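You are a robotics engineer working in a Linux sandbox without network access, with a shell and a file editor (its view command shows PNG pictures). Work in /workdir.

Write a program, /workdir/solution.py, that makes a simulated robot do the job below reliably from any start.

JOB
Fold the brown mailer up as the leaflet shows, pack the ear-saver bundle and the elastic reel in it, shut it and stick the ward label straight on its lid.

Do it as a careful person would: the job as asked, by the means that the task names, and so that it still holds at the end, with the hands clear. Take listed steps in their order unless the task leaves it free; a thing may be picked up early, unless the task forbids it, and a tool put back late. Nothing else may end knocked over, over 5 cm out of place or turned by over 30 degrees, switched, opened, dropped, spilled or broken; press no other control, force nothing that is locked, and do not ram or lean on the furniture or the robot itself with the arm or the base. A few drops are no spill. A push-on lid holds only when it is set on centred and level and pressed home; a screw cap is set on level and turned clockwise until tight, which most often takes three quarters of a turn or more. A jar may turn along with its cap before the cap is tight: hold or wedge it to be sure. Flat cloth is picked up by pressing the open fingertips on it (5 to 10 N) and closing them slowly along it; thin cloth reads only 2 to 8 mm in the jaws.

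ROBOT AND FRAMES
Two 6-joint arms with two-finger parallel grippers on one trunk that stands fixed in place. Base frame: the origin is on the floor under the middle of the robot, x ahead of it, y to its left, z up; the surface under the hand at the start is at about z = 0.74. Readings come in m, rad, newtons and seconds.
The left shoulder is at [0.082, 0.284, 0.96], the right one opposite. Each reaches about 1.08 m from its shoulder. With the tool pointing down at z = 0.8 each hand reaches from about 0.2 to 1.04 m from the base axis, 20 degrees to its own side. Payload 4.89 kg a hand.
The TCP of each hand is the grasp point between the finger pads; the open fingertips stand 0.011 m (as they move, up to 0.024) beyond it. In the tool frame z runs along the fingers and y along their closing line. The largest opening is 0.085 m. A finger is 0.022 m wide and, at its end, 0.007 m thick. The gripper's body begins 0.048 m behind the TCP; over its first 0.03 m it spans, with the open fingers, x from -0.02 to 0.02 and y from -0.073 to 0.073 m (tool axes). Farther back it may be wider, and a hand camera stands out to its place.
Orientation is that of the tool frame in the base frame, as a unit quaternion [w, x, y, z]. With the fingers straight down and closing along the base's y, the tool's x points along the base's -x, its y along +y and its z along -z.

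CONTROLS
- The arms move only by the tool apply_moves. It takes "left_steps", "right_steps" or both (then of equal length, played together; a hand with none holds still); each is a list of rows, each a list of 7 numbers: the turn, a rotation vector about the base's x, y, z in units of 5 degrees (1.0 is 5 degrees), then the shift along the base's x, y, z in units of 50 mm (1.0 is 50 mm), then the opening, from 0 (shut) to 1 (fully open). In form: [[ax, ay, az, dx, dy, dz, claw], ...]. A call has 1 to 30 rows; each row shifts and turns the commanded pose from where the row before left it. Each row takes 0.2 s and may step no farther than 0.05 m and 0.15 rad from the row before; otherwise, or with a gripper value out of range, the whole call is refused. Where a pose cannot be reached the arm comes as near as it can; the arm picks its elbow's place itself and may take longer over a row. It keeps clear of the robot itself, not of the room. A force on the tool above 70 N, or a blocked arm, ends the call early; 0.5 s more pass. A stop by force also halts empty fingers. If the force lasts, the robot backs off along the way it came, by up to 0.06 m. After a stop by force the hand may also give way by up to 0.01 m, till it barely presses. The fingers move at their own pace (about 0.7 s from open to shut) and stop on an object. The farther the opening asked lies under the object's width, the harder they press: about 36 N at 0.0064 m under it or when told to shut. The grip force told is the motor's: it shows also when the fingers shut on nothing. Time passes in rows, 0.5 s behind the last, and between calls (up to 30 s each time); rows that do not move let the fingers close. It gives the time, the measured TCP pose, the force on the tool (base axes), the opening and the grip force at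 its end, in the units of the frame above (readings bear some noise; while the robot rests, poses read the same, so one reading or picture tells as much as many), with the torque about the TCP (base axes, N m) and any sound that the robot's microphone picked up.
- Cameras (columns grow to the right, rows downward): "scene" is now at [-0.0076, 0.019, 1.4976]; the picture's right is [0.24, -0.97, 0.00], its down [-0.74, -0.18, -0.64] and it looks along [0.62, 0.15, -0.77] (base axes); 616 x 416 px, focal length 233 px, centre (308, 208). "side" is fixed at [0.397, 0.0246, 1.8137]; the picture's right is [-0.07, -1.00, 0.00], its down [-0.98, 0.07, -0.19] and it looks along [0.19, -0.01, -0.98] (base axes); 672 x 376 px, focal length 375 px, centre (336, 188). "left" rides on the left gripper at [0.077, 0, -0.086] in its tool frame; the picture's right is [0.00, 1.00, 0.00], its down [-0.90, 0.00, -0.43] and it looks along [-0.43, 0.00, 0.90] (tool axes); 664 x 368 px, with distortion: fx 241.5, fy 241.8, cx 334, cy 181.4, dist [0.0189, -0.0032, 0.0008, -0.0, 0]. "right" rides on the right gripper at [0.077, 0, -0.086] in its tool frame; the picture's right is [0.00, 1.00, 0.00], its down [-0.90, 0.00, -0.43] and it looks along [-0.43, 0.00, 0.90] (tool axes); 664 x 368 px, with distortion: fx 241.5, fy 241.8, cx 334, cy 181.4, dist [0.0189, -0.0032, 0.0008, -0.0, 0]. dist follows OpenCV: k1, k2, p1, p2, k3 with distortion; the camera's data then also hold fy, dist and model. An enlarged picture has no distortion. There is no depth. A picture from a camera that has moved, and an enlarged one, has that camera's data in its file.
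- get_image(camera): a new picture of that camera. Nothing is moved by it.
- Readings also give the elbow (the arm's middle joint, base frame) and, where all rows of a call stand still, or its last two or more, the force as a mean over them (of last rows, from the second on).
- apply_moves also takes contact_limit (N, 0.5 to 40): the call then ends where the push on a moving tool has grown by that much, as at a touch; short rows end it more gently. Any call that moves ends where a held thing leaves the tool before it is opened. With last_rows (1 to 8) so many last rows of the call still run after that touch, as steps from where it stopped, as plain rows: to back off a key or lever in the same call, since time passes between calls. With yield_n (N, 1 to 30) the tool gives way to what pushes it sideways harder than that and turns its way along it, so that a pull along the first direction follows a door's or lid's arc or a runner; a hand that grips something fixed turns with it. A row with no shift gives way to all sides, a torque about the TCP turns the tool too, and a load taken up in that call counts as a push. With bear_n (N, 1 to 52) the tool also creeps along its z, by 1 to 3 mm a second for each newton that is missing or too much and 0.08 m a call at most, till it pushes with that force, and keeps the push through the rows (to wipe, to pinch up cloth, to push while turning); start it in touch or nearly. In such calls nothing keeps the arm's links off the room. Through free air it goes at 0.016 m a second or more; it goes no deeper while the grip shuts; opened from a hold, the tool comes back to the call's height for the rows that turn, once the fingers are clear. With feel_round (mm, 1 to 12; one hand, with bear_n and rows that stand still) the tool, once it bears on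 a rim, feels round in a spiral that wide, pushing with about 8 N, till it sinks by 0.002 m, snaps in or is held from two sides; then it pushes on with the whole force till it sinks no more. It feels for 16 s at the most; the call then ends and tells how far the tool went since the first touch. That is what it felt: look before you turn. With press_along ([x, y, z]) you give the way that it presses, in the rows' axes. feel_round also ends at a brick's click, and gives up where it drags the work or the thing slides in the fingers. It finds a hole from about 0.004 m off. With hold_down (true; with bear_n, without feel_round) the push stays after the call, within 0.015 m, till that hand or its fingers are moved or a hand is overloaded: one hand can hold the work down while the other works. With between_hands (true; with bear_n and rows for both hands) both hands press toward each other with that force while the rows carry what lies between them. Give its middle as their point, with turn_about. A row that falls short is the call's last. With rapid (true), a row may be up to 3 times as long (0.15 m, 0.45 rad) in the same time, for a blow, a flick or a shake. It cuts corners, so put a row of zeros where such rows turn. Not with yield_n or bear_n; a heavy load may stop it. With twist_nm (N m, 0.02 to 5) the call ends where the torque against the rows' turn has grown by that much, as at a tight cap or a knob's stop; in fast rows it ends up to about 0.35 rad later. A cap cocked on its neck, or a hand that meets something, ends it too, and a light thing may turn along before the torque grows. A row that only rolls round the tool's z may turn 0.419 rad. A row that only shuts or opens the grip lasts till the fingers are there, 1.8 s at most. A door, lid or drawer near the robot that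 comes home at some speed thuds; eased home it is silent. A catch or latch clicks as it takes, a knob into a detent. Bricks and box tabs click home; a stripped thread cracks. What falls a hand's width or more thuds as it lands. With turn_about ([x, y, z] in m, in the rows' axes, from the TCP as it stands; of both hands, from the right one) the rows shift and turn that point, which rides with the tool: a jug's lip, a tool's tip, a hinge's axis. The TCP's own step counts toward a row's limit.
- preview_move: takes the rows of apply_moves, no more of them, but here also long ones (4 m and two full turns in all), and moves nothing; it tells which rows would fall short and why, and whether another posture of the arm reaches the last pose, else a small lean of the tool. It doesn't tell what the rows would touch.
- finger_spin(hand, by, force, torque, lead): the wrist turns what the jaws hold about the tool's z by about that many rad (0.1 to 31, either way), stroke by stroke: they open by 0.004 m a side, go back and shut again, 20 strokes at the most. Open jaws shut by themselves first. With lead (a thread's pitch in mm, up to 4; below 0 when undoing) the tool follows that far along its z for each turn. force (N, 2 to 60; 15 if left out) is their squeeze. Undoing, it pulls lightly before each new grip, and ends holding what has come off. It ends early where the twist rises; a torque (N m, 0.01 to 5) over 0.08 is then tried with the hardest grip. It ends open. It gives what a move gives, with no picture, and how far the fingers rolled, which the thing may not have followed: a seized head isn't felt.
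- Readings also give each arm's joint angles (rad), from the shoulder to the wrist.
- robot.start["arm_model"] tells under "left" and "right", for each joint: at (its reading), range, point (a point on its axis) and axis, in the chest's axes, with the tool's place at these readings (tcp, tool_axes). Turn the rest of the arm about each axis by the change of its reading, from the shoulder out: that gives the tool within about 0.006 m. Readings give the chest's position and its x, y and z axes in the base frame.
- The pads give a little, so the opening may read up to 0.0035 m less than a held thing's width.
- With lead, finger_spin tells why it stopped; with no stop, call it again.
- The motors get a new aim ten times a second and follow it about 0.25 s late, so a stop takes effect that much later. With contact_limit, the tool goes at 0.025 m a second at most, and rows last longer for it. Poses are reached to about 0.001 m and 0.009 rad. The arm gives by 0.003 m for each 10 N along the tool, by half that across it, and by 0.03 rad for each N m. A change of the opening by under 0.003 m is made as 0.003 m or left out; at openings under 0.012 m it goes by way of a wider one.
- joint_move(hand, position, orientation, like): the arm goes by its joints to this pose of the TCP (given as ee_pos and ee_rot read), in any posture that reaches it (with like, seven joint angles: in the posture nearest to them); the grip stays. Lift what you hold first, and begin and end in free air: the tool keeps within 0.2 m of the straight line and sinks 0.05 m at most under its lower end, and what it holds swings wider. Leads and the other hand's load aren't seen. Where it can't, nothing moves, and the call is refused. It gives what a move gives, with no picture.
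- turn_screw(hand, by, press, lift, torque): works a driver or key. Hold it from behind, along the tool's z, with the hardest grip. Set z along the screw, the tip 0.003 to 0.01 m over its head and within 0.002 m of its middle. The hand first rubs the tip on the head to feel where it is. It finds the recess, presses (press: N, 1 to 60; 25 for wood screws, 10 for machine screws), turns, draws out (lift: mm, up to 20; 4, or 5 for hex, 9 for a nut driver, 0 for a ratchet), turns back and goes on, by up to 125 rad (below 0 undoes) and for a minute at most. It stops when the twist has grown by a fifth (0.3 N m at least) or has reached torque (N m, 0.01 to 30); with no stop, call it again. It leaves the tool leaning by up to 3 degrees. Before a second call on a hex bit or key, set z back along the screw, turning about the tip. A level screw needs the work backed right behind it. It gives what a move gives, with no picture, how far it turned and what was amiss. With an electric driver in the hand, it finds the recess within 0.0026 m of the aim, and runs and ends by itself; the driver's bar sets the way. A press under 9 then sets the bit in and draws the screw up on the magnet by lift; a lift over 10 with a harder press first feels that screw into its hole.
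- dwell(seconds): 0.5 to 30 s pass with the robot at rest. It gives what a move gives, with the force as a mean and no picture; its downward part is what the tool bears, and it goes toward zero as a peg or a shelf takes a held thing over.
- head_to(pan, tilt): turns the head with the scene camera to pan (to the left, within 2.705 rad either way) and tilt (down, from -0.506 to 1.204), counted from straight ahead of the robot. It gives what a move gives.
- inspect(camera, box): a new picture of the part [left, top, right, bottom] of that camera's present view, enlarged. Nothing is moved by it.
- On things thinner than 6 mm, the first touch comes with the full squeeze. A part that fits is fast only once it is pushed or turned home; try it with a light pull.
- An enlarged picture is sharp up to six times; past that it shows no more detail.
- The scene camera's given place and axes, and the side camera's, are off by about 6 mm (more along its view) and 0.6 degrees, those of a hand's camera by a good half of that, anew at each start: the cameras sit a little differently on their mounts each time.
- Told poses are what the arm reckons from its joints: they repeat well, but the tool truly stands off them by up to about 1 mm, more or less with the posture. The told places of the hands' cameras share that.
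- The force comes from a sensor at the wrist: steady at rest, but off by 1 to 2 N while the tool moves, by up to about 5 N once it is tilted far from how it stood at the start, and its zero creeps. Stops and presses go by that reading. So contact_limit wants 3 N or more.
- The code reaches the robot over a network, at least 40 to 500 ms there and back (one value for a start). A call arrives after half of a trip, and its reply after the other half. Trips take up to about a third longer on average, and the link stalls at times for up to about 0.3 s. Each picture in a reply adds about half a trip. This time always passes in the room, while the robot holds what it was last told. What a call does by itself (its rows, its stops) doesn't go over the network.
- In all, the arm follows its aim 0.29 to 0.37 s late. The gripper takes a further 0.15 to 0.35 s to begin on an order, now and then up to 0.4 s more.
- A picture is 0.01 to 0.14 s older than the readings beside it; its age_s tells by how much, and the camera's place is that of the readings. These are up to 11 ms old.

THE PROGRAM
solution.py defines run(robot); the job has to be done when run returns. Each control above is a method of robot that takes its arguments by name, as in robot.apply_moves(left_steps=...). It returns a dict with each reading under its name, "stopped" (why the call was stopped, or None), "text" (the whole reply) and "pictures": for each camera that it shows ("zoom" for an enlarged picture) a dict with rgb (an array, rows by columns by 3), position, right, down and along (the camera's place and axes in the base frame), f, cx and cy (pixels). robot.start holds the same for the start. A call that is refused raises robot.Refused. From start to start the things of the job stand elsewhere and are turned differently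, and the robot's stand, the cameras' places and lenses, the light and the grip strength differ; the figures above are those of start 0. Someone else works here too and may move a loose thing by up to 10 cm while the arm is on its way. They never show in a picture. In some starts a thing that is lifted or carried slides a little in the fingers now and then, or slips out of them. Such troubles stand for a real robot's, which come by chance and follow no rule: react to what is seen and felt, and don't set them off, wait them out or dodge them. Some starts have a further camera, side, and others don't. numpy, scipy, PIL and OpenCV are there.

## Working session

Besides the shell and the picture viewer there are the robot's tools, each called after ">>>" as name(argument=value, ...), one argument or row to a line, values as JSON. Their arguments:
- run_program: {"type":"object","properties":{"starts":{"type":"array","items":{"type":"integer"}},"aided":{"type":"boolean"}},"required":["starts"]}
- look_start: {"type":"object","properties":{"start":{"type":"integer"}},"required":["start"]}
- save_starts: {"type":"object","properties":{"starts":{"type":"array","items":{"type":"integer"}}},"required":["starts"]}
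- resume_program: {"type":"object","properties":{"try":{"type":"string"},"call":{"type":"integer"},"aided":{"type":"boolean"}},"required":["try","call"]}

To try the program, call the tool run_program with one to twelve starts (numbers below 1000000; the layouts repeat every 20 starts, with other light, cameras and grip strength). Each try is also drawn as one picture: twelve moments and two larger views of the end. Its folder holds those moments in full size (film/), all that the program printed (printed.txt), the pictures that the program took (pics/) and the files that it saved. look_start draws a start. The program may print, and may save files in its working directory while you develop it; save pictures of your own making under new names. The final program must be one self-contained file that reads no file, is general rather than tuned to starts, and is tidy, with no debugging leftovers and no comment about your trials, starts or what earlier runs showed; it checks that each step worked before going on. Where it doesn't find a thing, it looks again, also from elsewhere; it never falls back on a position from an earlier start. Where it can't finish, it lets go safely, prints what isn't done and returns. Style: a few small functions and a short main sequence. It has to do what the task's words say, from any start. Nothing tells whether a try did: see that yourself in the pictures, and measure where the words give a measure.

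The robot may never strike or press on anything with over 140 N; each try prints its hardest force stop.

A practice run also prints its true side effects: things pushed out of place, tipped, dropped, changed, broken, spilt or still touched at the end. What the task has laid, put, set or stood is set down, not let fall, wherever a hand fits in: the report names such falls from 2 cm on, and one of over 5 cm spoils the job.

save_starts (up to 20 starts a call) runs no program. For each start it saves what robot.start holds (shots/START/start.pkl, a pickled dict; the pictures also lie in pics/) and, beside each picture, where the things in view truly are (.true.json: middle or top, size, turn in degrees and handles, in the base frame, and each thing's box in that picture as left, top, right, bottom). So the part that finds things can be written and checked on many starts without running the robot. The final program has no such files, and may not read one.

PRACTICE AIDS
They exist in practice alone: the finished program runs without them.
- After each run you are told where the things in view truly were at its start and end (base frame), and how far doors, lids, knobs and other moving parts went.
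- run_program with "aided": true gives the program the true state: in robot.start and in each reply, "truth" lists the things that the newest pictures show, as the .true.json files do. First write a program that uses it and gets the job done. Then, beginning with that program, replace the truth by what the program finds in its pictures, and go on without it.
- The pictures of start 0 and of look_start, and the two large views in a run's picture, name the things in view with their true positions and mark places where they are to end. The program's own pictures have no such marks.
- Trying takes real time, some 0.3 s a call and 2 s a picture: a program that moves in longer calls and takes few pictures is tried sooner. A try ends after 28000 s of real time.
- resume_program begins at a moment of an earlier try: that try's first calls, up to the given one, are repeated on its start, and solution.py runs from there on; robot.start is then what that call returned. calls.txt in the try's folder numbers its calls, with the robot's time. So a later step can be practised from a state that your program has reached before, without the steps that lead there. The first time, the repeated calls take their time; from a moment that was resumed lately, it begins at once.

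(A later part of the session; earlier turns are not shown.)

```bash
cd /workdir; cat dev/p2_moves.py
```

```text
# ---------------------------------------------------------------- moves: holding and sliding

def watch(hand):
    """Where a hand waits and looks at the mailer."""
    return tip_at((hand * 200, -60, 220), Z, FRONT + 0.8 * hand * X, 85)


def withdraw(arms, *hands):
    arms.fly_both({h: [arms.aim(h).above(110), watch(h)] for h in hands})


def let_go(arms):
    """Sets down what a hand carries, opens both hands a little and lifts them clear."""
    for hand in NAME:
        try:
            arms.settle(hand)
            pose = arms.aim(hand)
            if arms.measured(hand).width > max(15, pose.width + 2):
                arms.move(hand, [pose.by(z=5 - pose.tip[2])], 10, contact_limit=4)
            pose = arms.aim(hand).by(width=min(85, pose.width + 20))
            arms.fly(hand, [pose, pose, pose.by(*-50 * pose.R[:, 2]).above(240)], 20)
        except (Failed, arms.robot.Refused):
            print(f'The {NAME[hand]} hand could not be lifted clear.')


def press(arms, hand, point, up, force, camera=FRONT):
    """Presses the shut fingertips down on a point with this force and stays there."""
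    pose = touching(point, Z, up, camera)
    arms.fly(hand, [arms.aim(hand).above(100), pose.by(z=70), pose.by(z=8)])
    before = arms.force(hand)
    arms.move(hand, [pose.by(z=-force / 3)], 6)
    felt = arms.force(hand) - before
    arms.move(hand, [arms.aim(hand).by(felt[0] / 3, felt[1] / 3, (felt[2] - force) / 2.6)], 5)


def pinch(arms, hand, pose):
    """Shuts the fingers on a wall and presses it down on the table."""
    arms.move(hand, [pose.by(width=w) for w in (3, 0, 0)])
    arms.move(hand, [pose.by(z=-5.5, width=0)], 4)


def unpinch(arms, hand):
    pose = arms.aim(hand)
    arms.move(hand, [pose.by(z=5, width=26)] * 2)
    arms.fly(hand, [Pose(pose.p - 70 * pose.R[:, 2], pose.R, 26), watch(hand)])


def riding(arms, poses, way):
    """The ways of hands that ride along with the mailer through these places."""
    way = [arms.frame.place, *way]
    frames = [Frame(*place) for a, b in zip(way, way[1:]) for place in np.linspace(a, b, 8)[1:]]
    return {h: [arms.frame.pose_from_base(f.pose_to_base(pose)) for f in frames] for h, pose in poses.items()}


def slide(arms, hand, way):
    """Slides the mailer through these places by its front wall."""
    pinch_front(arms, hand)
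    poses = {hand: arms.aim(hand).by(z=5.5), -hand: arms.aim(-hand)}
    arms.move(hand, [poses[hand]], 5)
    arms.move_both(riding(arms, poses, way))
    arms.frame = Frame(*way[-1])
    unpinch(arms, hand)


Hold = namedtuple('Hold', 'looks entries spots z share')  # share: how much of a stroke the blank follows
IN_NOTCHES = Hold(mirrored([(140, 0)]), mirrored([(152, 128)]), mirrored([(134, 127)]), -0.3, 1)
ON_CARD = [mirrored([(140, 0)]), [(60, 190), (-60, -70)], [(-60, 190), (60, -70)]]
HOLDS = [IN_NOTCHES] + [Hold(pair, pair, pair, -2, 0.55) for pair in ON_CARD]


def at_spots(spots, z, hands, toward_robot, width=0):
    return {h: tip_at((*spot, z), Z, toward_robot + 0.8 * unit([*np.subtract(spot, other), 0]), width)
            for h, spot, other in zip(hands, spots, spots[::-1])}


def drag(arms, hold, hands, toward_robot, goal):
    """Drags the flat blank toward a goal with two fingertips: in the notches between wings and ears, or, less
    surely, pressed on the card. A stroke that is stopped is just a shorter one."""
    entries, holds = (at_spots(spots, hold.z, hands, toward_robot) for spots in (hold.entries, hold.spots))
    arms.fly_both({h: [entries[h].above(70), entries[h].by(z=12)] for h in NAME})
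    for ways, step in (({h: [entries[h], holds[h]] for h in NAME}, 5), (riding(arms, holds, [goal]), 10)):
        with suppress(Failed):
            arms.move_both(ways, step, contact_limit=25)
    looks = riding(arms, at_spots(hold.looks, 220, hands, toward_robot, 85), [goal])
    arms.move_both({h: [arms.aim(h).by(*4 * unit(arms.aim(h).p - arms.aim(-h).p))] for h in NAME})
    arms.fly_both({h: [arms.aim(h).by(z=20), arms.aim(h).above(70), looks[h][-1]] for h in NAME})


# ---------------------------------------------------------------- moves: front and back wall

def notch_pose(hand, angle, back, height=-1.5):
    """The shut fingertips in the thumb notch, with floor and front wall tipped up about the back crease."""
    c, s = cos_sin(angle)
    up = np.array([0, s, c])
    return tip_at((0, 56.5, 1.5) + (178.5 + back) * np.array([0, -c, s]) + (height - 1.5) * up, up, hand * X)


def wedge_up(arms, hand):
    """Jams the fingertips in the thumb notch and lifts it, so that the front edge stays off the table."""
    arms.fly(hand, [notch_pose(hand, 0, 10, 60), notch_pose(hand, 0, 10, 7)])
    before = arms.force(hand)
    arms.move(hand, [notch_pose(hand, 0, back) for back in (10, 9.9, 3, -2)], 4)
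    back = -2 - np.clip(10.5 + (arms.force(hand) - before)[1], -6, 10.5) / 3.3
    arms.move(hand, [notch_pose(hand, 0, back)], 4)
    arms.move(hand, [notch_pose(hand, a, back - 1.5 * min(1, a / 20)) for a in range(1, 38, 2)])
    arms.move(hand, [notch_pose(hand, a, back - 1) for a in (30, 23, 16)], 20)
    clear = notch_pose(hand, 16, 15, 0)
    arms.fly(hand, [clear, clear.by(y=-25, z=10)], 20)


def under_front(hand, floor, wall, depth=20, gap=0):
    """One open finger under the front wall, with the floor and the wall at these angles to the table."""
    (cf, sf), (cw, sw), (ct, st) = cos_sin(floor), cos_sin(wall), cos_sin(np.clip(88 - wall, 0, 25))
    up = np.array([0, -st, ct])
    along = 62.8 - depth * (wall > 88)
    point = np.array([hand * 50, 56.5 - 113 * cf - along * cw - 1.5 * sw, 1.5 + 113 * sf + along * sw - 1.5 * cw])
    point -= up * depth * (wall <= 88) + gap * np.array([0, ct, st])
    return tip_at(point + up * max(0, 2.5 - point[2]) / ct, up, hand * X, 60, FRONT)


def scoop(arms, hand):
    """Slides a finger under the front edge and heaves it up until the back crease gives."""
    def at(inward, z=1.8):
        return tip_at((hand * 50, -119.3 + inward, z), lean(0, -25), hand * X, 60, FRONT)

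    arms.fly(hand, [at(-25, 40), at(-9, 10)])
    before = arms.force(hand)
    arms.move(hand, [at(-8), at(0)], 5)
    for inward in (3, 5.5, 8, 11):
        arms.move(hand, [at(inward)], 5)
        push = (before - arms.force(hand))[1]
        if push > 4:
            break
    inward -= push / 2.7
    first, depth, preload = max(1, 0.9 + 0.7 * inward), np.clip(inward / 0.42, 0, 20), 2 * (push > 4)
    arms.move(hand, [under_front(hand, a, a, np.interp(a, (20, 38), (depth, 20)), np.interp(a, (20, 38), (-preload, 0)))
                     for a in (first, first + 2, 13, 20, 29, 38, 48, 58)], 12)
    arms.move(hand, [under_front(hand, a, a) for a in (46, 34, 22, 12)], 30)


def fold_front(arms, hand):
    """Folds the front wall up. The other hand is left pressing the floor."""
    def on_floor(angle, z=0):
        c, s = cos_sin(angle)
        return tip_at((-hand * 28, 67.5 - 52 * c + 1.5 * s, 5.2 + 52 * s + z), lean(-hand * 20, -5), FRONT)

    def at_wall(angle, gap=0):
        return under_front(hand, 0, angle, np.interp(angle, (50, 80), (20, 15)), gap)

    press(arms, -hand, (-hand * 55, 100, 3), lean(-hand * 22, 5), 32)
    wedge_up(arms, hand)
    scoop(arms, hand)
    arms.fly(-hand, [arms.aim(-hand).above(50), on_floor(50, 10), on_floor(40)])
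    arms.move(-hand, [on_floor(a) for a in (30, 20, 12)], 8)
    arms.move_both({-hand: [on_floor(a, z) for a, z in ((9, -1), (6, -3), (3, -6), (0, -9), (0, -13), (0, -17))],
                    hand: [under_front(hand, *a) for a in ((9, 13), (6, 16), (3, 20), (0, 25), (0, 28), (0, 31))]}, 10)
    arms.move(hand, [at_wall(a) for a in (42, 54, 66, 78, 88, 100, 112, 124, 132, 139)], 12)
    clear = at_wall(62, 6)
    arms.fly(hand, [at_wall(a) for a in (124, 108, 92, 78, 62)] + [clear, clear.by(y=-10, z=70)], 20)
    arms.fly(hand, [watch(hand)])


def behind_lid(hand, angle, x=70, outward=45, radius=180, backward=0):
    """The shut fingertips behind back wall and lid, which stand at this angle."""
    c, s = cos_sin(angle)
    gap = 11 * s + 32 * max(c, 0) + 4 * max(-c, 0) + 1.5
    return tip_at((hand * x, 56.5 + radius * c + gap * s, max(7, 1.5 + radius * s - gap * c)),
                  lean(hand * outward, backward), FRONT)


def fold_back(arms, hand):
    """Lifts the lid from below and holds the back wall far over, so that it springs back to upright."""
    def at(angle):
        return behind_lid(hand, angle, np.interp(angle, (130, 145), (70, 45)), np.interp(angle, (130, 145), (45, 28)),
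                          np.interp(angle, (88, 105, 125), (180, 110, 56)), np.interp(angle, (70, 95), (0, 15)))

    press(arms, -hand, (-hand * 195, 0, 3), lean(-hand * 20), 38)
    arms.fly(hand, [arms.aim(hand).above(70), tip_at((hand * 170, 60, 140), lean(hand * 40), FRONT),
                    tip_at((hand * 175, 235, 110), lean(hand * 35), FRONT), behind_lid(hand, 12, 125).by(y=8, z=20)])
    arms.move(hand, [behind_lid(hand, 12, 108).by(y=8), at(12).by(y=8)], 15)
    arms.move(hand, [at(a) for a in (22, 35, 45, 60, 75, 88, 105, 125, 135, 145, 156, 166)], 25)
    arms.wait(18)
    arms.fly(hand, [at(a) for a in (145, 130, 115, 100, 88)] + [behind_lid(hand, 84, 130, backward=10)], 40)
    arms.fly(hand, [tip_at((hand * 215, 70, 190), lean(hand * 35), FRONT), watch(hand)])
    withdraw(arms, -hand)


# ---------------------------------------------------------------- moves: side walls

def pinch_front(arms, hand):
    """Gathers the leaning front wall upright between the fingers and holds it."""
    def at(y, z, width):
        return tip_at((hand * 45, y, z), lean(hand * 14), hand * X, width)

    arms.fly(hand, [at(-78, 30, 85).by(hand * 20, 0, 75), at(-78, 30, 85)])
    arms.move(hand, [at(-72, 30, 74), at(-66, 31, 60), at(-61, 32, 46), at(-58, 33, 32), at(-56.5, 34, 18)])
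    pinch(arms, hand, at(-56.5, 34, 0))


def fold_ear(arms, hand, end):
    """Sweeps the ear at the front (-1) or back (1) into the box, far enough that it stays in."""
    def at(angle, gap=1.5):
        c, s = cos_sin(angle)
        up = (hand * 0.75, -end * 0.2 * max(0, angle - 60) / 95, 0.66)
        point, normal = (hand * (100 + 32 * c), end * (56.5 - 32 * s), 16), np.array([hand * s, end * c, 0])
        return touching(point, normal, up, gap=gap)

    start, clear = at(0, 17.5), at(90, 13.5)
    last = [start] if end < 0 else [start.by(hand * 32, 40, 8), start.by(-hand * 14, 38)]
    arms.fly(hand, [start.by(hand * 46, -end * 60, 25), start.by(hand * 46, 0, 15)] + last)
    arms.move(hand, [at(a) for a in (0, 10, 20, 32, 45, 60, 75, 90, 105, 119, 133, 147, 160)], 12)
    arms.fly(hand, [at(130), at(105), clear, clear.by(hand * 35, 0, 40)], 25)


def fold_ears(arms, hand):
    arms.fly(hand, [tip_at((hand * 200, -60, 120), lean(hand * 45), FRONT)])
    fold_ear(arms, hand, -1)
    fold_ear(arms, hand, 1)
    withdraw(arms, hand)


def raise_side(arms, hand, lift):
    """Gets under the side flap while the holding hand lifts the box, and stands the flap up."""
    def at(angle):
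        c, s = cos_sin(angle)
        radius, gap = np.interp(angle, (0, 45), (118, 112)), np.interp(angle, (0, 30, 60, 90), (16, 16, 8, 7))
        return tip_at((hand * (103.3 + radius * c + gap * s), np.interp(angle, (10, 60), (-20, 0)),
                       max(5, 1.5 + radius * s - gap * c)), lean(hand * np.interp(angle, (20, 60), (42, 30))), FRONT)

    holding = arms.aim(-hand)
    arms.move_both({hand: [at(0).by(hand * 29, 0, 55), at(0).by(hand * 28)], -hand: [holding.by(z=lift)]}, 25)
    arms.move(hand, [at(0)], 10)
    arms.move_both({hand: [at(10), at(18)], -hand: [holding]}, 12)
    arms.move(hand, [at(a) for a in (30, 45, 60, 75, 90)], 22)


def roll_side(arms, hand):
    """Rolls the inner wall over the ears, the outer crease first, and levers its tabs into their slots. Ends
    astride the wall."""
    def inner(x, z, width=0, outward=0):
        return tip_at((hand * x, 0, z), lean(hand * outward), FRONT, width, -hand * X)

    def near_crease(angle):
        outward = np.interp(angle, (20, 85), (32, 0))
        (c, s), (co, so) = cos_sin(angle), cos_sin(outward)
        return inner(102.3 - 23 * s + 1.5 * c + 7 * co, 64 + 23 * c + 1.5 * s - 7 * so, 0, outward)

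    def lever(tilt, width, z=0):
        up = lean(-hand * tilt)
        return tip_at((hand * 104.9, 0, 46 + z) - 34 * up, up, FRONT, width, hand * X)

    def astride(z, width):
        return tip_at((hand * 100, 0, z), Z, FRONT, width)

    arms.move(hand, [near_crease(a) for a in (-5, 5, 15, 30, 45, 60, 75, 88)]
              + [inner(75, 66), inner(66, 65, 0, -8)], 10)
    arms.move(hand, [inner(66, 66, width, -8) for width in (12, 24, 36, 48, 60, 66)] + [inner(66, 65, 66, 16)])
    arms.move(hand, [inner(66, 64, width, 16) for width in (58, 50, 42, 42)]
              + [inner(65, 54, 42, 8), inner(65, 46, 41)], 6)
    arms.move(hand, [inner(x, z, 106 - x) for x, z in ((66, 42), (68, 38), (71, 33), (75, 27), (80, 21), (84, 17))])
    before = arms.clicks
    for width, z in ((11, 0), (13, -2), (9, -1)):
        arms.move(hand, [lever(0, 17, z + 2), lever(0, width, z + 1), lever(0, width, z)])
        for tilts in ((3, 6, 9), (11, 13), (15, 17), (19, 21)):
            arms.move(hand, [lever(tilt, width, z) for tilt in tilts])
            if arms.clicks >= before + 2:
                break
        arms.move(hand, [lever(0.7 * tilts[-1], 16, 2), lever(0.35 * tilts[-1], 20, 4), lever(0, 22, 4)])
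        if arms.clicks >= before + 2:
            break
    arms.move(hand, [lever(0, 24, 14), astride(40, 30), astride(80, 30)])
    arms.move(hand, [astride(76, 0).by(-hand * 5)] * 2)
    arms.move(hand, [astride(56, 0).by(-hand * 5)], 5)
    arms.move(hand, [astride(76, 0).by(-hand * 5), astride(76, 30), astride(76, 30)])


def pinch_side(arms, hand):
    """Holds the box by a finished side wall."""
    pose = tip_at((hand * 100, 0, 25), Z, FRONT, 30)
    arms.move(hand, [pose.above(76), pose], 20)
    pinch(arms, hand, pose)


# ---------------------------------------------------------------- moves: packing

GRIPS = {'bundle': (26, 54, 10), 'reel': (54, 80, 6)}  # width, opening and height of the fingertips
SQUEEZE = 13
PACKED = {'bundle': (0, -25, 0), 'reel': (0, 19, 0)}
PLAY = {'bundle': (8, 12, 10), 'reel': (45, 25, 90)}  # how far an item may lie from its place in the box


def grip_pose(item, place):
    """The open fingers round an item that lies at this place of the frame, with the camera along its x."""
    width, opening, height = GRIPS[item]
    return tip_at((*place[:2], height), Z, (*cos_sin(place[2]), 0), width).by(width=opening)


def packing_pose(item, hand, place):
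    """The fingers shut on an item that lies at this place in the box, with the hand clear of the lid."""
    width, _, height = GRIPS[item]
    camera = turn(Z, wrap(place[2], 180)) @ X * hand if item == 'bundle' else FRONT
    up = lean(0, np.interp(place[1], (-25, 19, 45), (6, -12, -22)))
    return tip_at((*place[:2], height + 4), up, camera, width).by(width=width - SQUEEZE)


def way_in(item, hand):
    """The poses through which an item comes over the open box from the side."""
    over = packing_pose(item, hand, PACKED[item]).above(100).by(y=-12)
    return [over.by(x=hand * x, y=-37 - over.tip[1]) for x in (250, 120)] + [over]


def take_in_box(arms, hand, item, place):
    """Takes hold of an item that lies out of place in the box, and lifts it a little."""
    pose = packing_pose(item, hand, place)
    astride = pose.by(width=pose.width + SQUEEZE + 10)
    arms.fly(hand, [astride.by(hand * 120, -30, 130), astride.by(y=-12, z=86), astride.by(z=30)])
    arms.move(hand, [astride], 5, contact_limit=6)
    pose = arms.aim(hand).by(width=pose.width)
    arms.move(hand, [pose] * 3 + [pose.by(z=22)], 15)


def set_down(arms, hand, pose):
    """Lowers what the hand holds till it touches, and lets go of it."""
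    arms.fly(hand, [pose.by(z=22)], 25)
    arms.move(hand, [pose.by(z=-3)], 5, contact_limit=4)
    pose = arms.aim(hand).by(width=pose.width + SQUEEZE + 10)
    arms.move(hand, [pose] * 2)
    arms.fly(hand, [pose.by(*-95 * pose.R[:, 2])])


# ---------------------------------------------------------------- moves: the lid

def hold_front(arms, hand):
    def at(z):
        return tip_at((0, -56.5, z), lean(hand * 14), hand * X, 22)

    arms.fly(hand, [at(150).by(hand * 30, -20), at(85), at(36)])
    pinch(arms, hand, at(36))


def pinch_wing(arms, hand):
    """Sweeps a wing of the upright lid forward, and pinches it flat against the lid."""
    def finger(x, y, width=0):
        return tip_at((hand * (x + 6.3), y, 121), lean(hand * 55), hand * X, width, FRONT)

    def sweep(angle, gap=0):
        c, s = cos_sin(angle)
        return finger(92 + 38 * c + 1.5 * s, 63 - 38 * s + 1.5 * c + gap)

    arms.fly(hand, [sweep(0).by(hand * 70, -60, 60), sweep(0).by(hand * 55, 22, 15), sweep(0, 20)])
    arms.move(hand, [sweep(a) for a in (0, 12, 25, 38, 52, 66, 80)], 10)
    arms.move(hand, [finger(100, 26, width) for width in (12, 24, 36, 46, 46)])
    pinching = ((92, 26, 46), (85, 27, 43), (78, 28, 40), (72, 31, 35), (67, 35, 28), (63, 40, 21), (61, 46, 14),
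                (60, 50, 9), (60, 53, 4), (60, 54, 2), (60, 54, 2))
    arms.move(hand, [finger(*step) for step in pinching])


def leave_wing(arms, hand):
    pose = arms.aim(hand)
    arms.move(hand, [pose.by(y=8 - width / 2, width=width) for width in (16, 30, 44)]
              + [pose.by(hand * 20, -16, 8, 48), pose.by(hand * 45, -16, 20, 48)])
    arms.fly(hand, [pose.by(hand * 100, -40, 55, 48), watch(hand)])


def fold_wings(arms, hand):
    """Folds both wings. The other hand is left holding the lid upright by its wing."""
    hold_front(arms, -hand)
    pinch_wing(arms, hand)
    unpinch(arms, -hand)
    pinch_wing(arms, -hand)
    arms.wait(3)
    leave_wing(arms, hand)


def over_tuck(hand, lid, tuck, slack=0):
    """The fingers astride the crease between lid and tuck flap, with the lid tipped forward by this angle."""
    (cl, sl), (ct, st), tilt = cos_sin(lid), cos_sin(lid + tuck), np.interp(lid, (20, 66), (0, 15))
    corner = np.array([0, 56.5 - 109.5 * sl, 63 + 109.5 * cl])
    finger = corner + 36 * np.array([0, -st, ct]) + 1.5 * np.array([0, ct, st])
    width = ((corner - finger) @ (0, cl, sl) + 1.5) / cos_sin(lid - tilt)[0]
    return tip_at(finger, lean(hand * 8, -tilt), hand * X, width + slack, FRONT)


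def fold_tuck(arms, hand):
    """Folds the tuck flap and keeps it folded, while the other hand lets go of the lid."""
    def finger(y, z, width=0):
        return tip_at((0, y, z), lean(hand * 8), hand * X, width, FRONT)

    def sweep(angle, gap=0):
        c, s = cos_sin(angle)
        return finger(63 - 40 * s + 1.5 * c + gap, 174 + 40 * c + 1.5 * s)

    arms.fly(hand, [tip_at((hand * 150, 0, 270), lean(hand * 20), hand * X), sweep(0, 20).by(z=50), sweep(0, 20)])
    arms.move(hand, [sweep(a) for a in (0, 12, 25, 38, 52, 66, 78)], 10)
    arms.move(hand, [finger(23, 184, width) for width in (12, 24, 36, 48, 48)])
    arms.move(hand, [over_tuck(hand, *a) for a in ((0, 88, 10), (0, 98, 7), (1, 106, 4), (3, 112, 0))], 6)
    leave_wing(arms, -hand)


def shut_lid(arms, hand):
    """Guides the tuck flap in behind the front wall, and pushes the lid down with the rear finger."""
    press(arms, -hand, (-hand * 109, 5, 63.5), lean(-hand * 14), 19, -hand * X)
    arms.move(hand, [over_tuck(hand, a, np.interp(a, (0, 50), (112, 117)))
                     for a in (8, 16, 24, 32, 40, 48, 55, 61, 66)], 10)
    pose = arms.aim(hand)
    rear = pose.tip + pose.R[:, 1] * np.sign(pose.R[1, 1]) * pose.width / 2
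    pushing = (0, 12, 60), (1, 8, 66), (2, 4, 72), (4, 0, 78), (8, 0, 80), (12, 0, 80), (16, 0, 80), (20, 0, 80)
    arms.move(hand, [tip_at(rear - sink * Z, lean(hand * 8, -tilt), hand * X, width, Y)
                     for sink, tilt, width in pushing])
    arms.fly(hand, [arms.aim(hand).above(100)])


def press_lid_home(arms, hand):
    press(arms, hand, (0, -38, 63), lean(hand * 8), 8, hand * X)
    arms.wait(3)
    withdraw(arms, LEFT, RIGHT)


# ---------------------------------------------------------------- moves: the label

def on_label(side, pitch, width=0):
    """The fingers on the label's free corner at this side, seen from the label's middle."""
    c, s = cos_sin(pitch)
    return tip_at((side * 27, -11.5 - 9 * c, 9 * s), (0, -c, s), side * X, width)


def before_feeder(side):
    return tip_at((0, -108, 190), lean(0, -15), side * X, 70)


def peel_label(arms, hand, side, pitch):
    """Pinches the label's overhanging corner, with the fingers at this pitch, and peels it off the feeder."""
    def at(angle, width=0):
        return on_label(side, angle, width).by(*LABEL_ON_FEEDER)

    astride = at(pitch, 24).by(z=2.3 - 0.22 * pitch)
    arms.fly(hand, [astride.by(0, -35, 35), astride.by(y=-28)])
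    arms.move(hand, [astride], 8)
    arms.move(hand, [at(pitch, width) for width in (12, 0, 0, 0)])
    arms.move(hand, [at(45), at(60)] + [at(60).by(-0.4 * side * k, 0.3 * k, k) for k in (6, 15, 25, 35, 50, 65, 80)], 4)
    arms.move(hand, [at(30).by(-27 * side, -20, 100)], 10)


def over_lid(side, height):
    return on_label(side, 30).by(*LABEL_ON_LID + (0, 0.1 * height, 1 + height))


def over_label(hand):
    """Where a hand looks down on the label's place."""
    return tip_at(LABEL_ON_LID + (hand * 60, 10, 115), lean(hand * 12), -hand * X, 85)


def lay_label(arms, hand, side, off=(0, 0, 0)):
    """Lays the label on the lid, allowing for how far it is off (x, y, turn) in the fingers. The other hand
    presses it there while the fingers open and leave."""
    def at(height):
        pose, back = over_lid(side, height), turn(Z, -off[2])
        return Pose(LABEL_ON_LID + back @ (pose.p - LABEL_ON_LID - (*off[:2], 0)), back @ pose.R, 0)

    arms.fly(hand, [at(55)])
    arms.move(hand, [at(height) for height in (40, 22, 12, 5, 0)], 5)
    press(arms, -hand, LABEL_ON_LID + (-side * 8, 14, 0), lean(-hand * 20), 14, hand * X)
    pose = arms.aim(hand)
    upward = pose.R[:, 1] * np.sign(pose.R[2, 1])
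    arms.move(hand, [pose.by(*upward * width / 2, width) for width in (8, 16, 16)])
    arms.move(hand, [arms.aim(hand).by(0, -30, 8)], 5)
    arms.fly(hand, [arms.aim(hand).by(hand * 60, -30, 70), watch(hand)])


def press_label(arms, hand):
    """Presses the label down all over."""
    for x, y in ((-25, 23), (0, 23), (25, 23), (25, 0), (0, 0), (-25, 0), (-25, -23), (0, -23), (25, -23)):
        pose = tip_at(LABEL_ON_LID + (x, y, 0), Z, -hand * X)
        arms.move(hand, [arms.aim(hand).above(74), pose.by(z=10), pose.by(z=3), pose.by(z=-4), pose.by(z=-4)], 15)
    arms.fly(hand, [arms.aim(hand).above(110), over_label(hand)])


# ---------------------------------------------------------------- moves: whole stages

def calibration_poses():
    return [{h: tip_at((h * x, y, z), Z, FRONT + h * outward * X, 85) for h in NAME}
            for x, y, z, outward in ((190, 40, 270, -0.5), (150, 0, 150, 5), (200, -60, 220, 0.8))]


def wall_moves(arms, hand):
    for poses in calibration_poses():
        arms.fly_both({h: [pose] for h, pose in poses.items()})
    fold_front(arms, hand)
    fold_back(arms, -hand)


def side_moves(arms, first):
    pinch_front(arms, -first)
    for hand in (first, -first):
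        fold_ears(arms, hand)
        raise_side(arms, hand, 45 if hand == first else 30)
        roll_side(arms, hand)
        if hand == first:
            pinch_side(arms, hand)
            unpinch(arms, -hand)


def packing_moves(arms, packers):
    for item, hand in packers.items():
        arms.fly(hand, way_in(item, hand) + [packing_pose(item, hand, PACKED[item])])
        withdraw(arms, hand)


def closing_moves(arms, option):
    hand, (label_hand, side, _) = option
    fold_wings(arms, hand)
    fold_tuck(arms, hand)
    shut_lid(arms, hand)
    press_lid_home(arms, hand)
    arms.fly_both({label_hand: [over_lid(side, 55)], -label_hand: [over_label(-label_hand)]})
    lay_label(arms, label_hand, side)
    press_label(arms, -label_hand)
```

```bash
cd /workdir; cat dev/p0_base.py; cat solution.py | tail -90
```

```text
"""Fold a roll-end mailer, pack it, shut it and label it, with two arms.

Lengths are in mm and angles in degrees. Most moves are written in the mailer's frame: the origin lies under
the middle of its floor, x runs to its right along the front wall, y toward the lid and z up from the table.
"""
import re
from collections import namedtuple
from contextlib import contextmanager, suppress
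from functools import partial, reduce
from itertools import permutations, product

import cv2
import numpy as np
from scipy import ndimage, optimize
from scipy.spatial.transform import Rotation

LEFT, RIGHT = -1, 1
NAME = {LEFT: 'left', RIGHT: 'right'}
X, Y, Z = np.eye(3)
FRONT = -Y
TABLE = 740


class Failed(Exception):
    """A step did not work."""


# ---------------------------------------------------------------- geometry

def cos_sin(angle):
    return np.cos(np.radians(angle)), np.sin(np.radians(angle))


def unit(v):
    v = np.asarray(v, float)
    return v / np.linalg.norm(v, axis=-1, keepdims=True)


def turn(axis, angle):
    return Rotation.from_rotvec(np.multiply.outer(np.radians(angle), unit(axis))).as_matrix()


def wrap(angle, period=360):
    return (angle + period / 2) % period - period / 2


def lean(x=0, y=0):
    """The direction from the fingertips to the wrist, leaning by these angles toward x and y."""
    return unit([np.tan(np.radians(x)), np.tan(np.radians(y)), 1])


def finger_reach(width):
    """How far the fingertips stand beyond the TCP at this opening."""
    return np.sqrt(57.5 ** 2 - (width / 2 - 5.7) ** 2) - 33.2


class Pose(namedtuple('Pose', 'p R width')):
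    """The TCP's place, the tool's axes and the opening of a hand."""

    def by(self, x=0, y=0, z=0, width=None):
        return Pose(self.p + (x, y, z), self.R, self.width if width is None else width)

    def above(self, height, width=None):
        return self.by(z=max(0, height - self.tip[2]), width=width)

    @property
    def tip(self):
        return self.p + self.R[..., 2] * finger_reach(self.width)


def tip_at(point, up, camera, width=0, finger=None):
    """The pose with the fingertips' middle at point, the wrist toward up and the camera toward camera.

    With finger, a direction, point is the inner edge of the fingertip on that side."""
    z = -unit(up)
    x = unit(camera - z * np.dot(camera, z))
    y = np.cross(z, x)
    aside = 0 if finger is None else np.sign(y @ finger) * width / 2
    return Pose(np.asarray(point, float) - z * finger_reach(width) - y * aside, np.c_[x, y, z], width)


def touching(point, normal, up, camera=FRONT, gap=0):
    """The pose with the shut fingertips against a face that has this point and normal."""
    R = tip_at(point, up, camera).R
    return tip_at(point + normal * (np.abs(normal @ R[:, :2]) @ (11, 6.5) + gap), up, camera)


class Frame:
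    """A place and a turn on the table."""

    def __init__(self, x, y, yaw):
        self.origin, self.yaw, self.R = np.array([x, y, TABLE], float), yaw, turn(Z, yaw)

    @property
    def place(self):
        return np.array([*self.origin[:2], self.yaw])

    def to_base(self, points):
        return self.origin + np.asarray(points, float) @ self.R.T

    def from_base(self, points):
        return (points - self.origin) @ self.R

    def pose_to_base(self, pose):
        return Pose(self.to_base(pose.p), self.R @ pose.R, pose.width)

    def pose_from_base(self, pose):
        return Pose(self.from_base(pose.p), self.R.T @ pose.R, pose.width)


# ---------------------------------------------------------------- the arms

UPPER_ARM, FOREARM, WRIST_ASIDE, WRIST_LINK, WRIST_TO_TCP = 425, 392, 134, 100, 242
Posture = namedtuple('Posture', 'balls radii span roll')


def posture(hand, shoulder, p, R):
    """The arm for TCP poses in the base frame: balls that cover it, the span from its shoulder to its
    wrist and the angle of its last joint."""
    z = R[..., 2]
    wrist = p - WRIST_TO_TCP * z
    flat = (wrist - shoulder)[..., :2]
    aside = np.arcsin(np.minimum(1, WRIST_ASIDE / np.linalg.norm(flat, axis=-1)))
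    pan = np.arctan2(flat[..., 1], flat[..., 0]) - hand * aside
    out = np.stack([np.cos(pan), np.sin(pan), 0 * pan], -1)
    inward = hand * np.cross(Z, out)
    link = unit(np.cross(z, np.cross(Z, out)))
    end = wrist - WRIST_LINK * link - WRIST_ASIDE * inward
    span = np.linalg.norm(end - shoulder, axis=-1)
    along = unit(end - shoulder)
    part = np.clip((UPPER_ARM ** 2 - FOREARM ** 2 + span ** 2) / (2 * span), -UPPER_ARM, UPPER_ARM)[..., None]
    elbow = shoulder + part * along + np.sqrt(UPPER_ARM ** 2 - part ** 2) * np.cross(along, np.cross(Z, out))
    roll = np.degrees(np.arctan2(-(R[..., 1] * link).sum(-1), -(R[..., 0] * link).sum(-1)))
    rods = [(p - 30 * z - 42 * R[..., 1], p - 30 * z + 42 * R[..., 1], 3, 20),
            (p - 64 * z - 45 * R[..., 1], p - 64 * z + 45 * R[..., 1], 2, 22),
            (p - 96 * z + 80 * R[..., 0], p, 1, 28),
            (p - 105 * z, wrist - 25 * z, 4, 42),
            (end + WRIST_ASIDE * inward - 25 * link, end - 20 * inward, 3, 45),
            (end, elbow, 7, 45),
            (elbow + 138 * inward, shoulder + 138 * inward, 7, 62),
            (shoulder + 0 * p, shoulder - 120 * Z + 0 * p, 2, 70)]
    balls = [a + (b - a) * t for a, b, n, _ in rods for t in np.linspace(0, 1, n)]
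    radii = [radius for *_, n, radius in rods for _ in range(n)]
    return Posture(np.stack(balls, -2).astype('f'), np.array(radii, 'f'), span, roll)


def gap_between(balls, radii, others, other_radii):
    squares = (balls ** 2).sum(-1)[..., None] + (others ** 2).sum(-1)[..., None, :]
    squares -= 2 * balls @ np.swapaxes(others, -1, -2)
    return (np.sqrt(np.abs(squares)) - (radii[:, None] + other_radii)).min((-2, -1))


class Arms:
    """Moves the hands through poses given in the present frame."""

    def __init__(self, robot):
        self.robot, self.reply, self.clicks = robot, robot.start, 0
        self.frame = Frame(0, 0, 0)
        chest = np.array(robot.start['chest position'])
        self.shoulder = {h: (chest + robot.start['arm_model'][NAME[h]]['point'][0]) * 1000 for h in NAME}
        self.aims = {h: self.measured(h) for h in NAME}

    def measured(self, hand):
        w, x, y, z = self.reply[NAME[hand] + '_ee_rot']
        return Pose(np.array(self.reply[NAME[hand] + '_ee_pos']) * 1000, Rotation.from_quat([x, y, z, w]).as_matrix(),
                    float(np.clip(self.reply[NAME[hand] + '_width'] * 1000, 0, 85)))

    def aim(self, hand):
        return self.frame.pose_from_base(self.aims[hand])

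    def force(self, hand):
        return np.array(self.reply.get(NAME[hand] + '_mean force', self.reply[NAME[hand] + '_force'])) @ self.frame.R

    def roll(self, hand, pose):
        pose = self.frame.pose_to_base(pose)
        return posture(hand, self.shoulder[hand], pose.p, pose.R).roll

    def settle(self, hand):
        self.aims[hand] = self.measured(hand)._replace(width=self.aims[hand].width)

    def wait(self, seconds):
        self.reply = self.robot.dwell(seconds=seconds)

    def rows(self, hand, path):
        return [[*map(float, Rotation.from_matrix(b.R @ a.R.T).as_rotvec(degrees=True) / 5),
                 *map(float, (b.p - a.p) / 50), float(b.width / 85)] for a, b in zip([self.aims[hand]] + path, path)]

    def interpolate(self, ways, step):
        """Equally long paths from the hands' aims through their poses, by at most step a row."""
        paths = {h: [self.aims[h]] for h in ways}
        for hand, path in paths.items():
            for b in ways[hand]:
                a = path[-1]
                spin = Rotation.from_matrix(b.R @ a.R.T).as_rotvec()
                count = np.ceil(max(0.1, np.linalg.norm(b.p - a.p) / step, np.linalg.norm(spin) / 0.14) - 1e-6)
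                path += [Pose(a.p + (b.p - a.p) * t, Rotation.from_rotvec(spin * t).as_matrix() @ a.R, b.width)
                         for t in np.arange(1, count + 1) / count]
        count = max(map(len, paths.values()))
        return {h: path[1:] + path[-1:] * (count - len(path)) for h, path in paths.items()}

    def play(self, paths, **options):
        """Runs the paths. Returns whether a touch ended them early."""
        while any(paths.values()):
            part = {h: path[:30] for h, path in paths.items()}
            self.reply = self.robot.apply_moves(**{NAME[h] + '_steps': self.rows(h, part[h]) for h in part}, **options)
            self.clicks += sum(line.count('click') for line in self.reply['text'].splitlines() if 'heard' in line)
            self.aims.update({h: part[h][-1] for h in part})
            stopped = self.reply['stopped'] or ''
            if not stopped and all(np.linalg.norm(self.measured(h).p - self.aims[h].p) < 30 for h in part):
                paths = {h: path[30:] for h, path in paths.items()}
                continue
            row = int(re.search(r'row (\d+)|$', stopped)[1] or 1)
            rest = {h: paths.get(h, [])[row:] or [self.aims[h]] for h in NAME}
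            for hand in NAME if stopped else part:
                self.settle(hand)
            if 'left the tool' in stopped:
                paths = self.interpolate(rest, 45)
            elif 'contact_limit' in options and stopped:
                return True
            else:
                raise Failed('an arm did not get there: ' + (stopped or 'out of reach'))
        return False

    def move_both(self, ways, step=45, **options):
        ways = {h: [self.frame.pose_to_base(pose) for pose in poses] for h, poses in ways.items()}
        return self.play(self.interpolate(ways, step), **options)

    def move(self, hand, poses, step=45, **options):
        return self.move_both({hand: poses}, step, **options)

    def fly_both(self, ways, step=45):
        """A move through free air, after which the hands' aims are where they stand."""
        self.move_both(ways, step)
        for hand in ways:
            self.settle(hand)

    def fly(self, hand, poses, step=45):
        self.fly_both({hand: poses}, step)

    def travel(self, goals, height, bend=0, step=45):
        """Hands rise to this height and go to their goals from above, without winding a wrist past its stop.
        The way bends away from the shoulder by bend."""
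        ways = {}
        for hand, goal in goals.items():
            start, over = self.aim(hand).above(height), goal.above(height)
            ways[hand] = [start]
            for t in (0.25, 0.5, 0.75):
                point = (1 - t) * start.tip + t * over.tip
                point += 4 * t * (1 - t) * bend * unit((point - self.frame.from_base(self.shoulder[hand])) * (1, 1, 0))
                pose = tip_at(point, -(1 - t) * start.R[:, 2] - t * over.R[:, 2], start.R[:, 0], goal.width)
                unwind = self.roll(hand, pose) - (1 - t) * self.roll(hand, start) - t * self.roll(hand, over)
                ways[hand].append(pose._replace(R=pose.R @ turn(Z, unwind)))
            ways[hand] += [over, goal]
        self.fly_both(ways, step)


        self.reply = self.robot.dwell(seconds=seconds)

    def rows(self, hand, path):
        return [[*map(float, Rotation.from_matrix(b.R @ a.R.T).as_rotvec(degrees=True) / 5),
                 *map(float, (b.p - a.p) / 50), float(b.width / 85)] for a, b in zip([self.aims[hand]] + path, path)]

    def interpolate(self, ways, step):
        """Equally long paths from the hands' aims through their poses, by at most step a row."""
        paths = {h: [self.aims[h]] for h in ways}
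        for hand, path in paths.items():
            for b in ways[hand]:
                a = path[-1]
                spin = Rotation.from_matrix(b.R @ a.R.T).as_rotvec()
                count = np.ceil(max(0.1, np.linalg.norm(b.p - a.p) / step, np.linalg.norm(spin) / 0.14) - 1e-6)
                path += [Pose(a.p + (b.p - a.p) * t, Rotation.from_rotvec(spin * t).as_matrix() @ a.R, b.width)
                         for t in np.arange(1, count + 1) / count]
        count = max(map(len, paths.values()))
        return {h: path[1:] + path[-1:] * (count - len(path)) for h, path in paths.items()}

    def play(self, paths, **options):
        """Runs the paths. Returns whether a touch ended them early."""
        while any(paths.values()):
            part = {h: path[:30] for h, path in paths.items()}
            self.reply = self.robot.apply_moves(**{NAME[h] + '_steps': self.rows(h, part[h]) for h in part}, **options)
            self.clicks += sum(line.count('click') for line in self.reply['text'].splitlines() if 'heard' in line)
            self.aims.update({h: part[h][-1] for h in part})
            stopped = self.reply['stopped'] or ''
            if not stopped and all(np.linalg.norm(self.measured(h).p - self.aims[h].p) < 30 for h in part):
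                paths = {h: path[30:] for h, path in paths.items()}
                continue
            row = int(re.search(r'row (\d+)|$', stopped)[1] or 1)
            rest = {h: paths.get(h, [])[row:] or [self.aims[h]] for h in NAME}
            for hand in NAME if stopped else part:
                self.settle(hand)
            if 'left the tool' in stopped:
                paths = self.interpolate(rest, 45)
            elif 'contact_limit' in options and stopped:
                return True
            else:
                raise Failed('an arm did not get there: ' + (stopped or 'out of reach'))
        return False

    def move_both(self, ways, step=45, **options):
        ways = {h: [self.frame.pose_to_base(pose) for pose in poses] for h, poses in ways.items()}
        return self.play(self.interpolate(ways, step), **options)

    def move(self, hand, poses, step=45, **options):
        return self.move_both({hand: poses}, step, **options)

    def fly_both(self, ways, step=45):
        """A move through free air, after which the hands' aims are where they stand."""
        self.move_both(ways, step)
        for hand in ways:
            self.settle(hand)

    def fly(self, hand, poses, step=45):
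        self.fly_both({hand: poses}, step)

    def travel(self, goals, height, bend=0, step=45):
        """Hands rise to this height and go to their goals from above, without winding a wrist past its stop.
        The way bends away from the shoulder by bend."""
        ways = {}
        for hand, goal in goals.items():
            start, over = self.aim(hand).above(height), goal.above(height)
            ways[hand] = [start]
            for t in (0.25, 0.5, 0.75):
                point = (1 - t) * start.tip + t * over.tip
                point += 4 * t * (1 - t) * bend * unit((point - self.frame.from_base(self.shoulder[hand])) * (1, 1, 0))
                pose = tip_at(point, -(1 - t) * start.R[:, 2] - t * over.R[:, 2], start.R[:, 0], goal.width)
                unwind = self.roll(hand, pose) - (1 - t) * self.roll(hand, start) - t * self.roll(hand, over)
                ways[hand].append(pose._replace(R=pose.R @ turn(Z, unwind)))
            ways[hand] += [over, goal]
        self.fly_both(ways, step)


def run(robot):
    arms=Arms(robot); h=RIGHT; cam=-Y
    arms.fly(LEFT,[tip_at((400,300,300),Z,-X,85)])
    A,B=np.array([280,-125,0.]),np.array([296,-125,0.])
    arms.travel({h:tip_at(A+(0,0,30),Z,cam)},200)
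    variants=dict(base=(0,0,-1.5,0,4),firm=(0,0,-4,0,4),fwd=(4,0,-1.1,0,4),back=(-4,0,-1.1,0,4),side=(0,4,-0.8,0,4),w4=(0,0,-1.5,4,4),slow=(0,0,-1.5,0,1.5),high=(0,0,.5,0,4))
    res={k:[] for k in variants}
    for rep in range(2):
        for k,(lx,ly,z,w,step) in variants.items():
            at=lambda p,dz=0: tip_at(p+(0,0,z+dz),lean(lx,ly),cam,w)
            for i in range(4):
                arms.fly(h,[arms.aim(h).by(z=8),at(A,8)]+[at(A,8)]*3*(i==0))
                try: arms.move(h,[at(A),at(A,0.01),at(B)],step); res[k].append('%.0f/%.0f'%tuple(arms.force(h)[::2]))
                except Failed: res[k].append('X')
    for k in res: print(k,*res[k])
```

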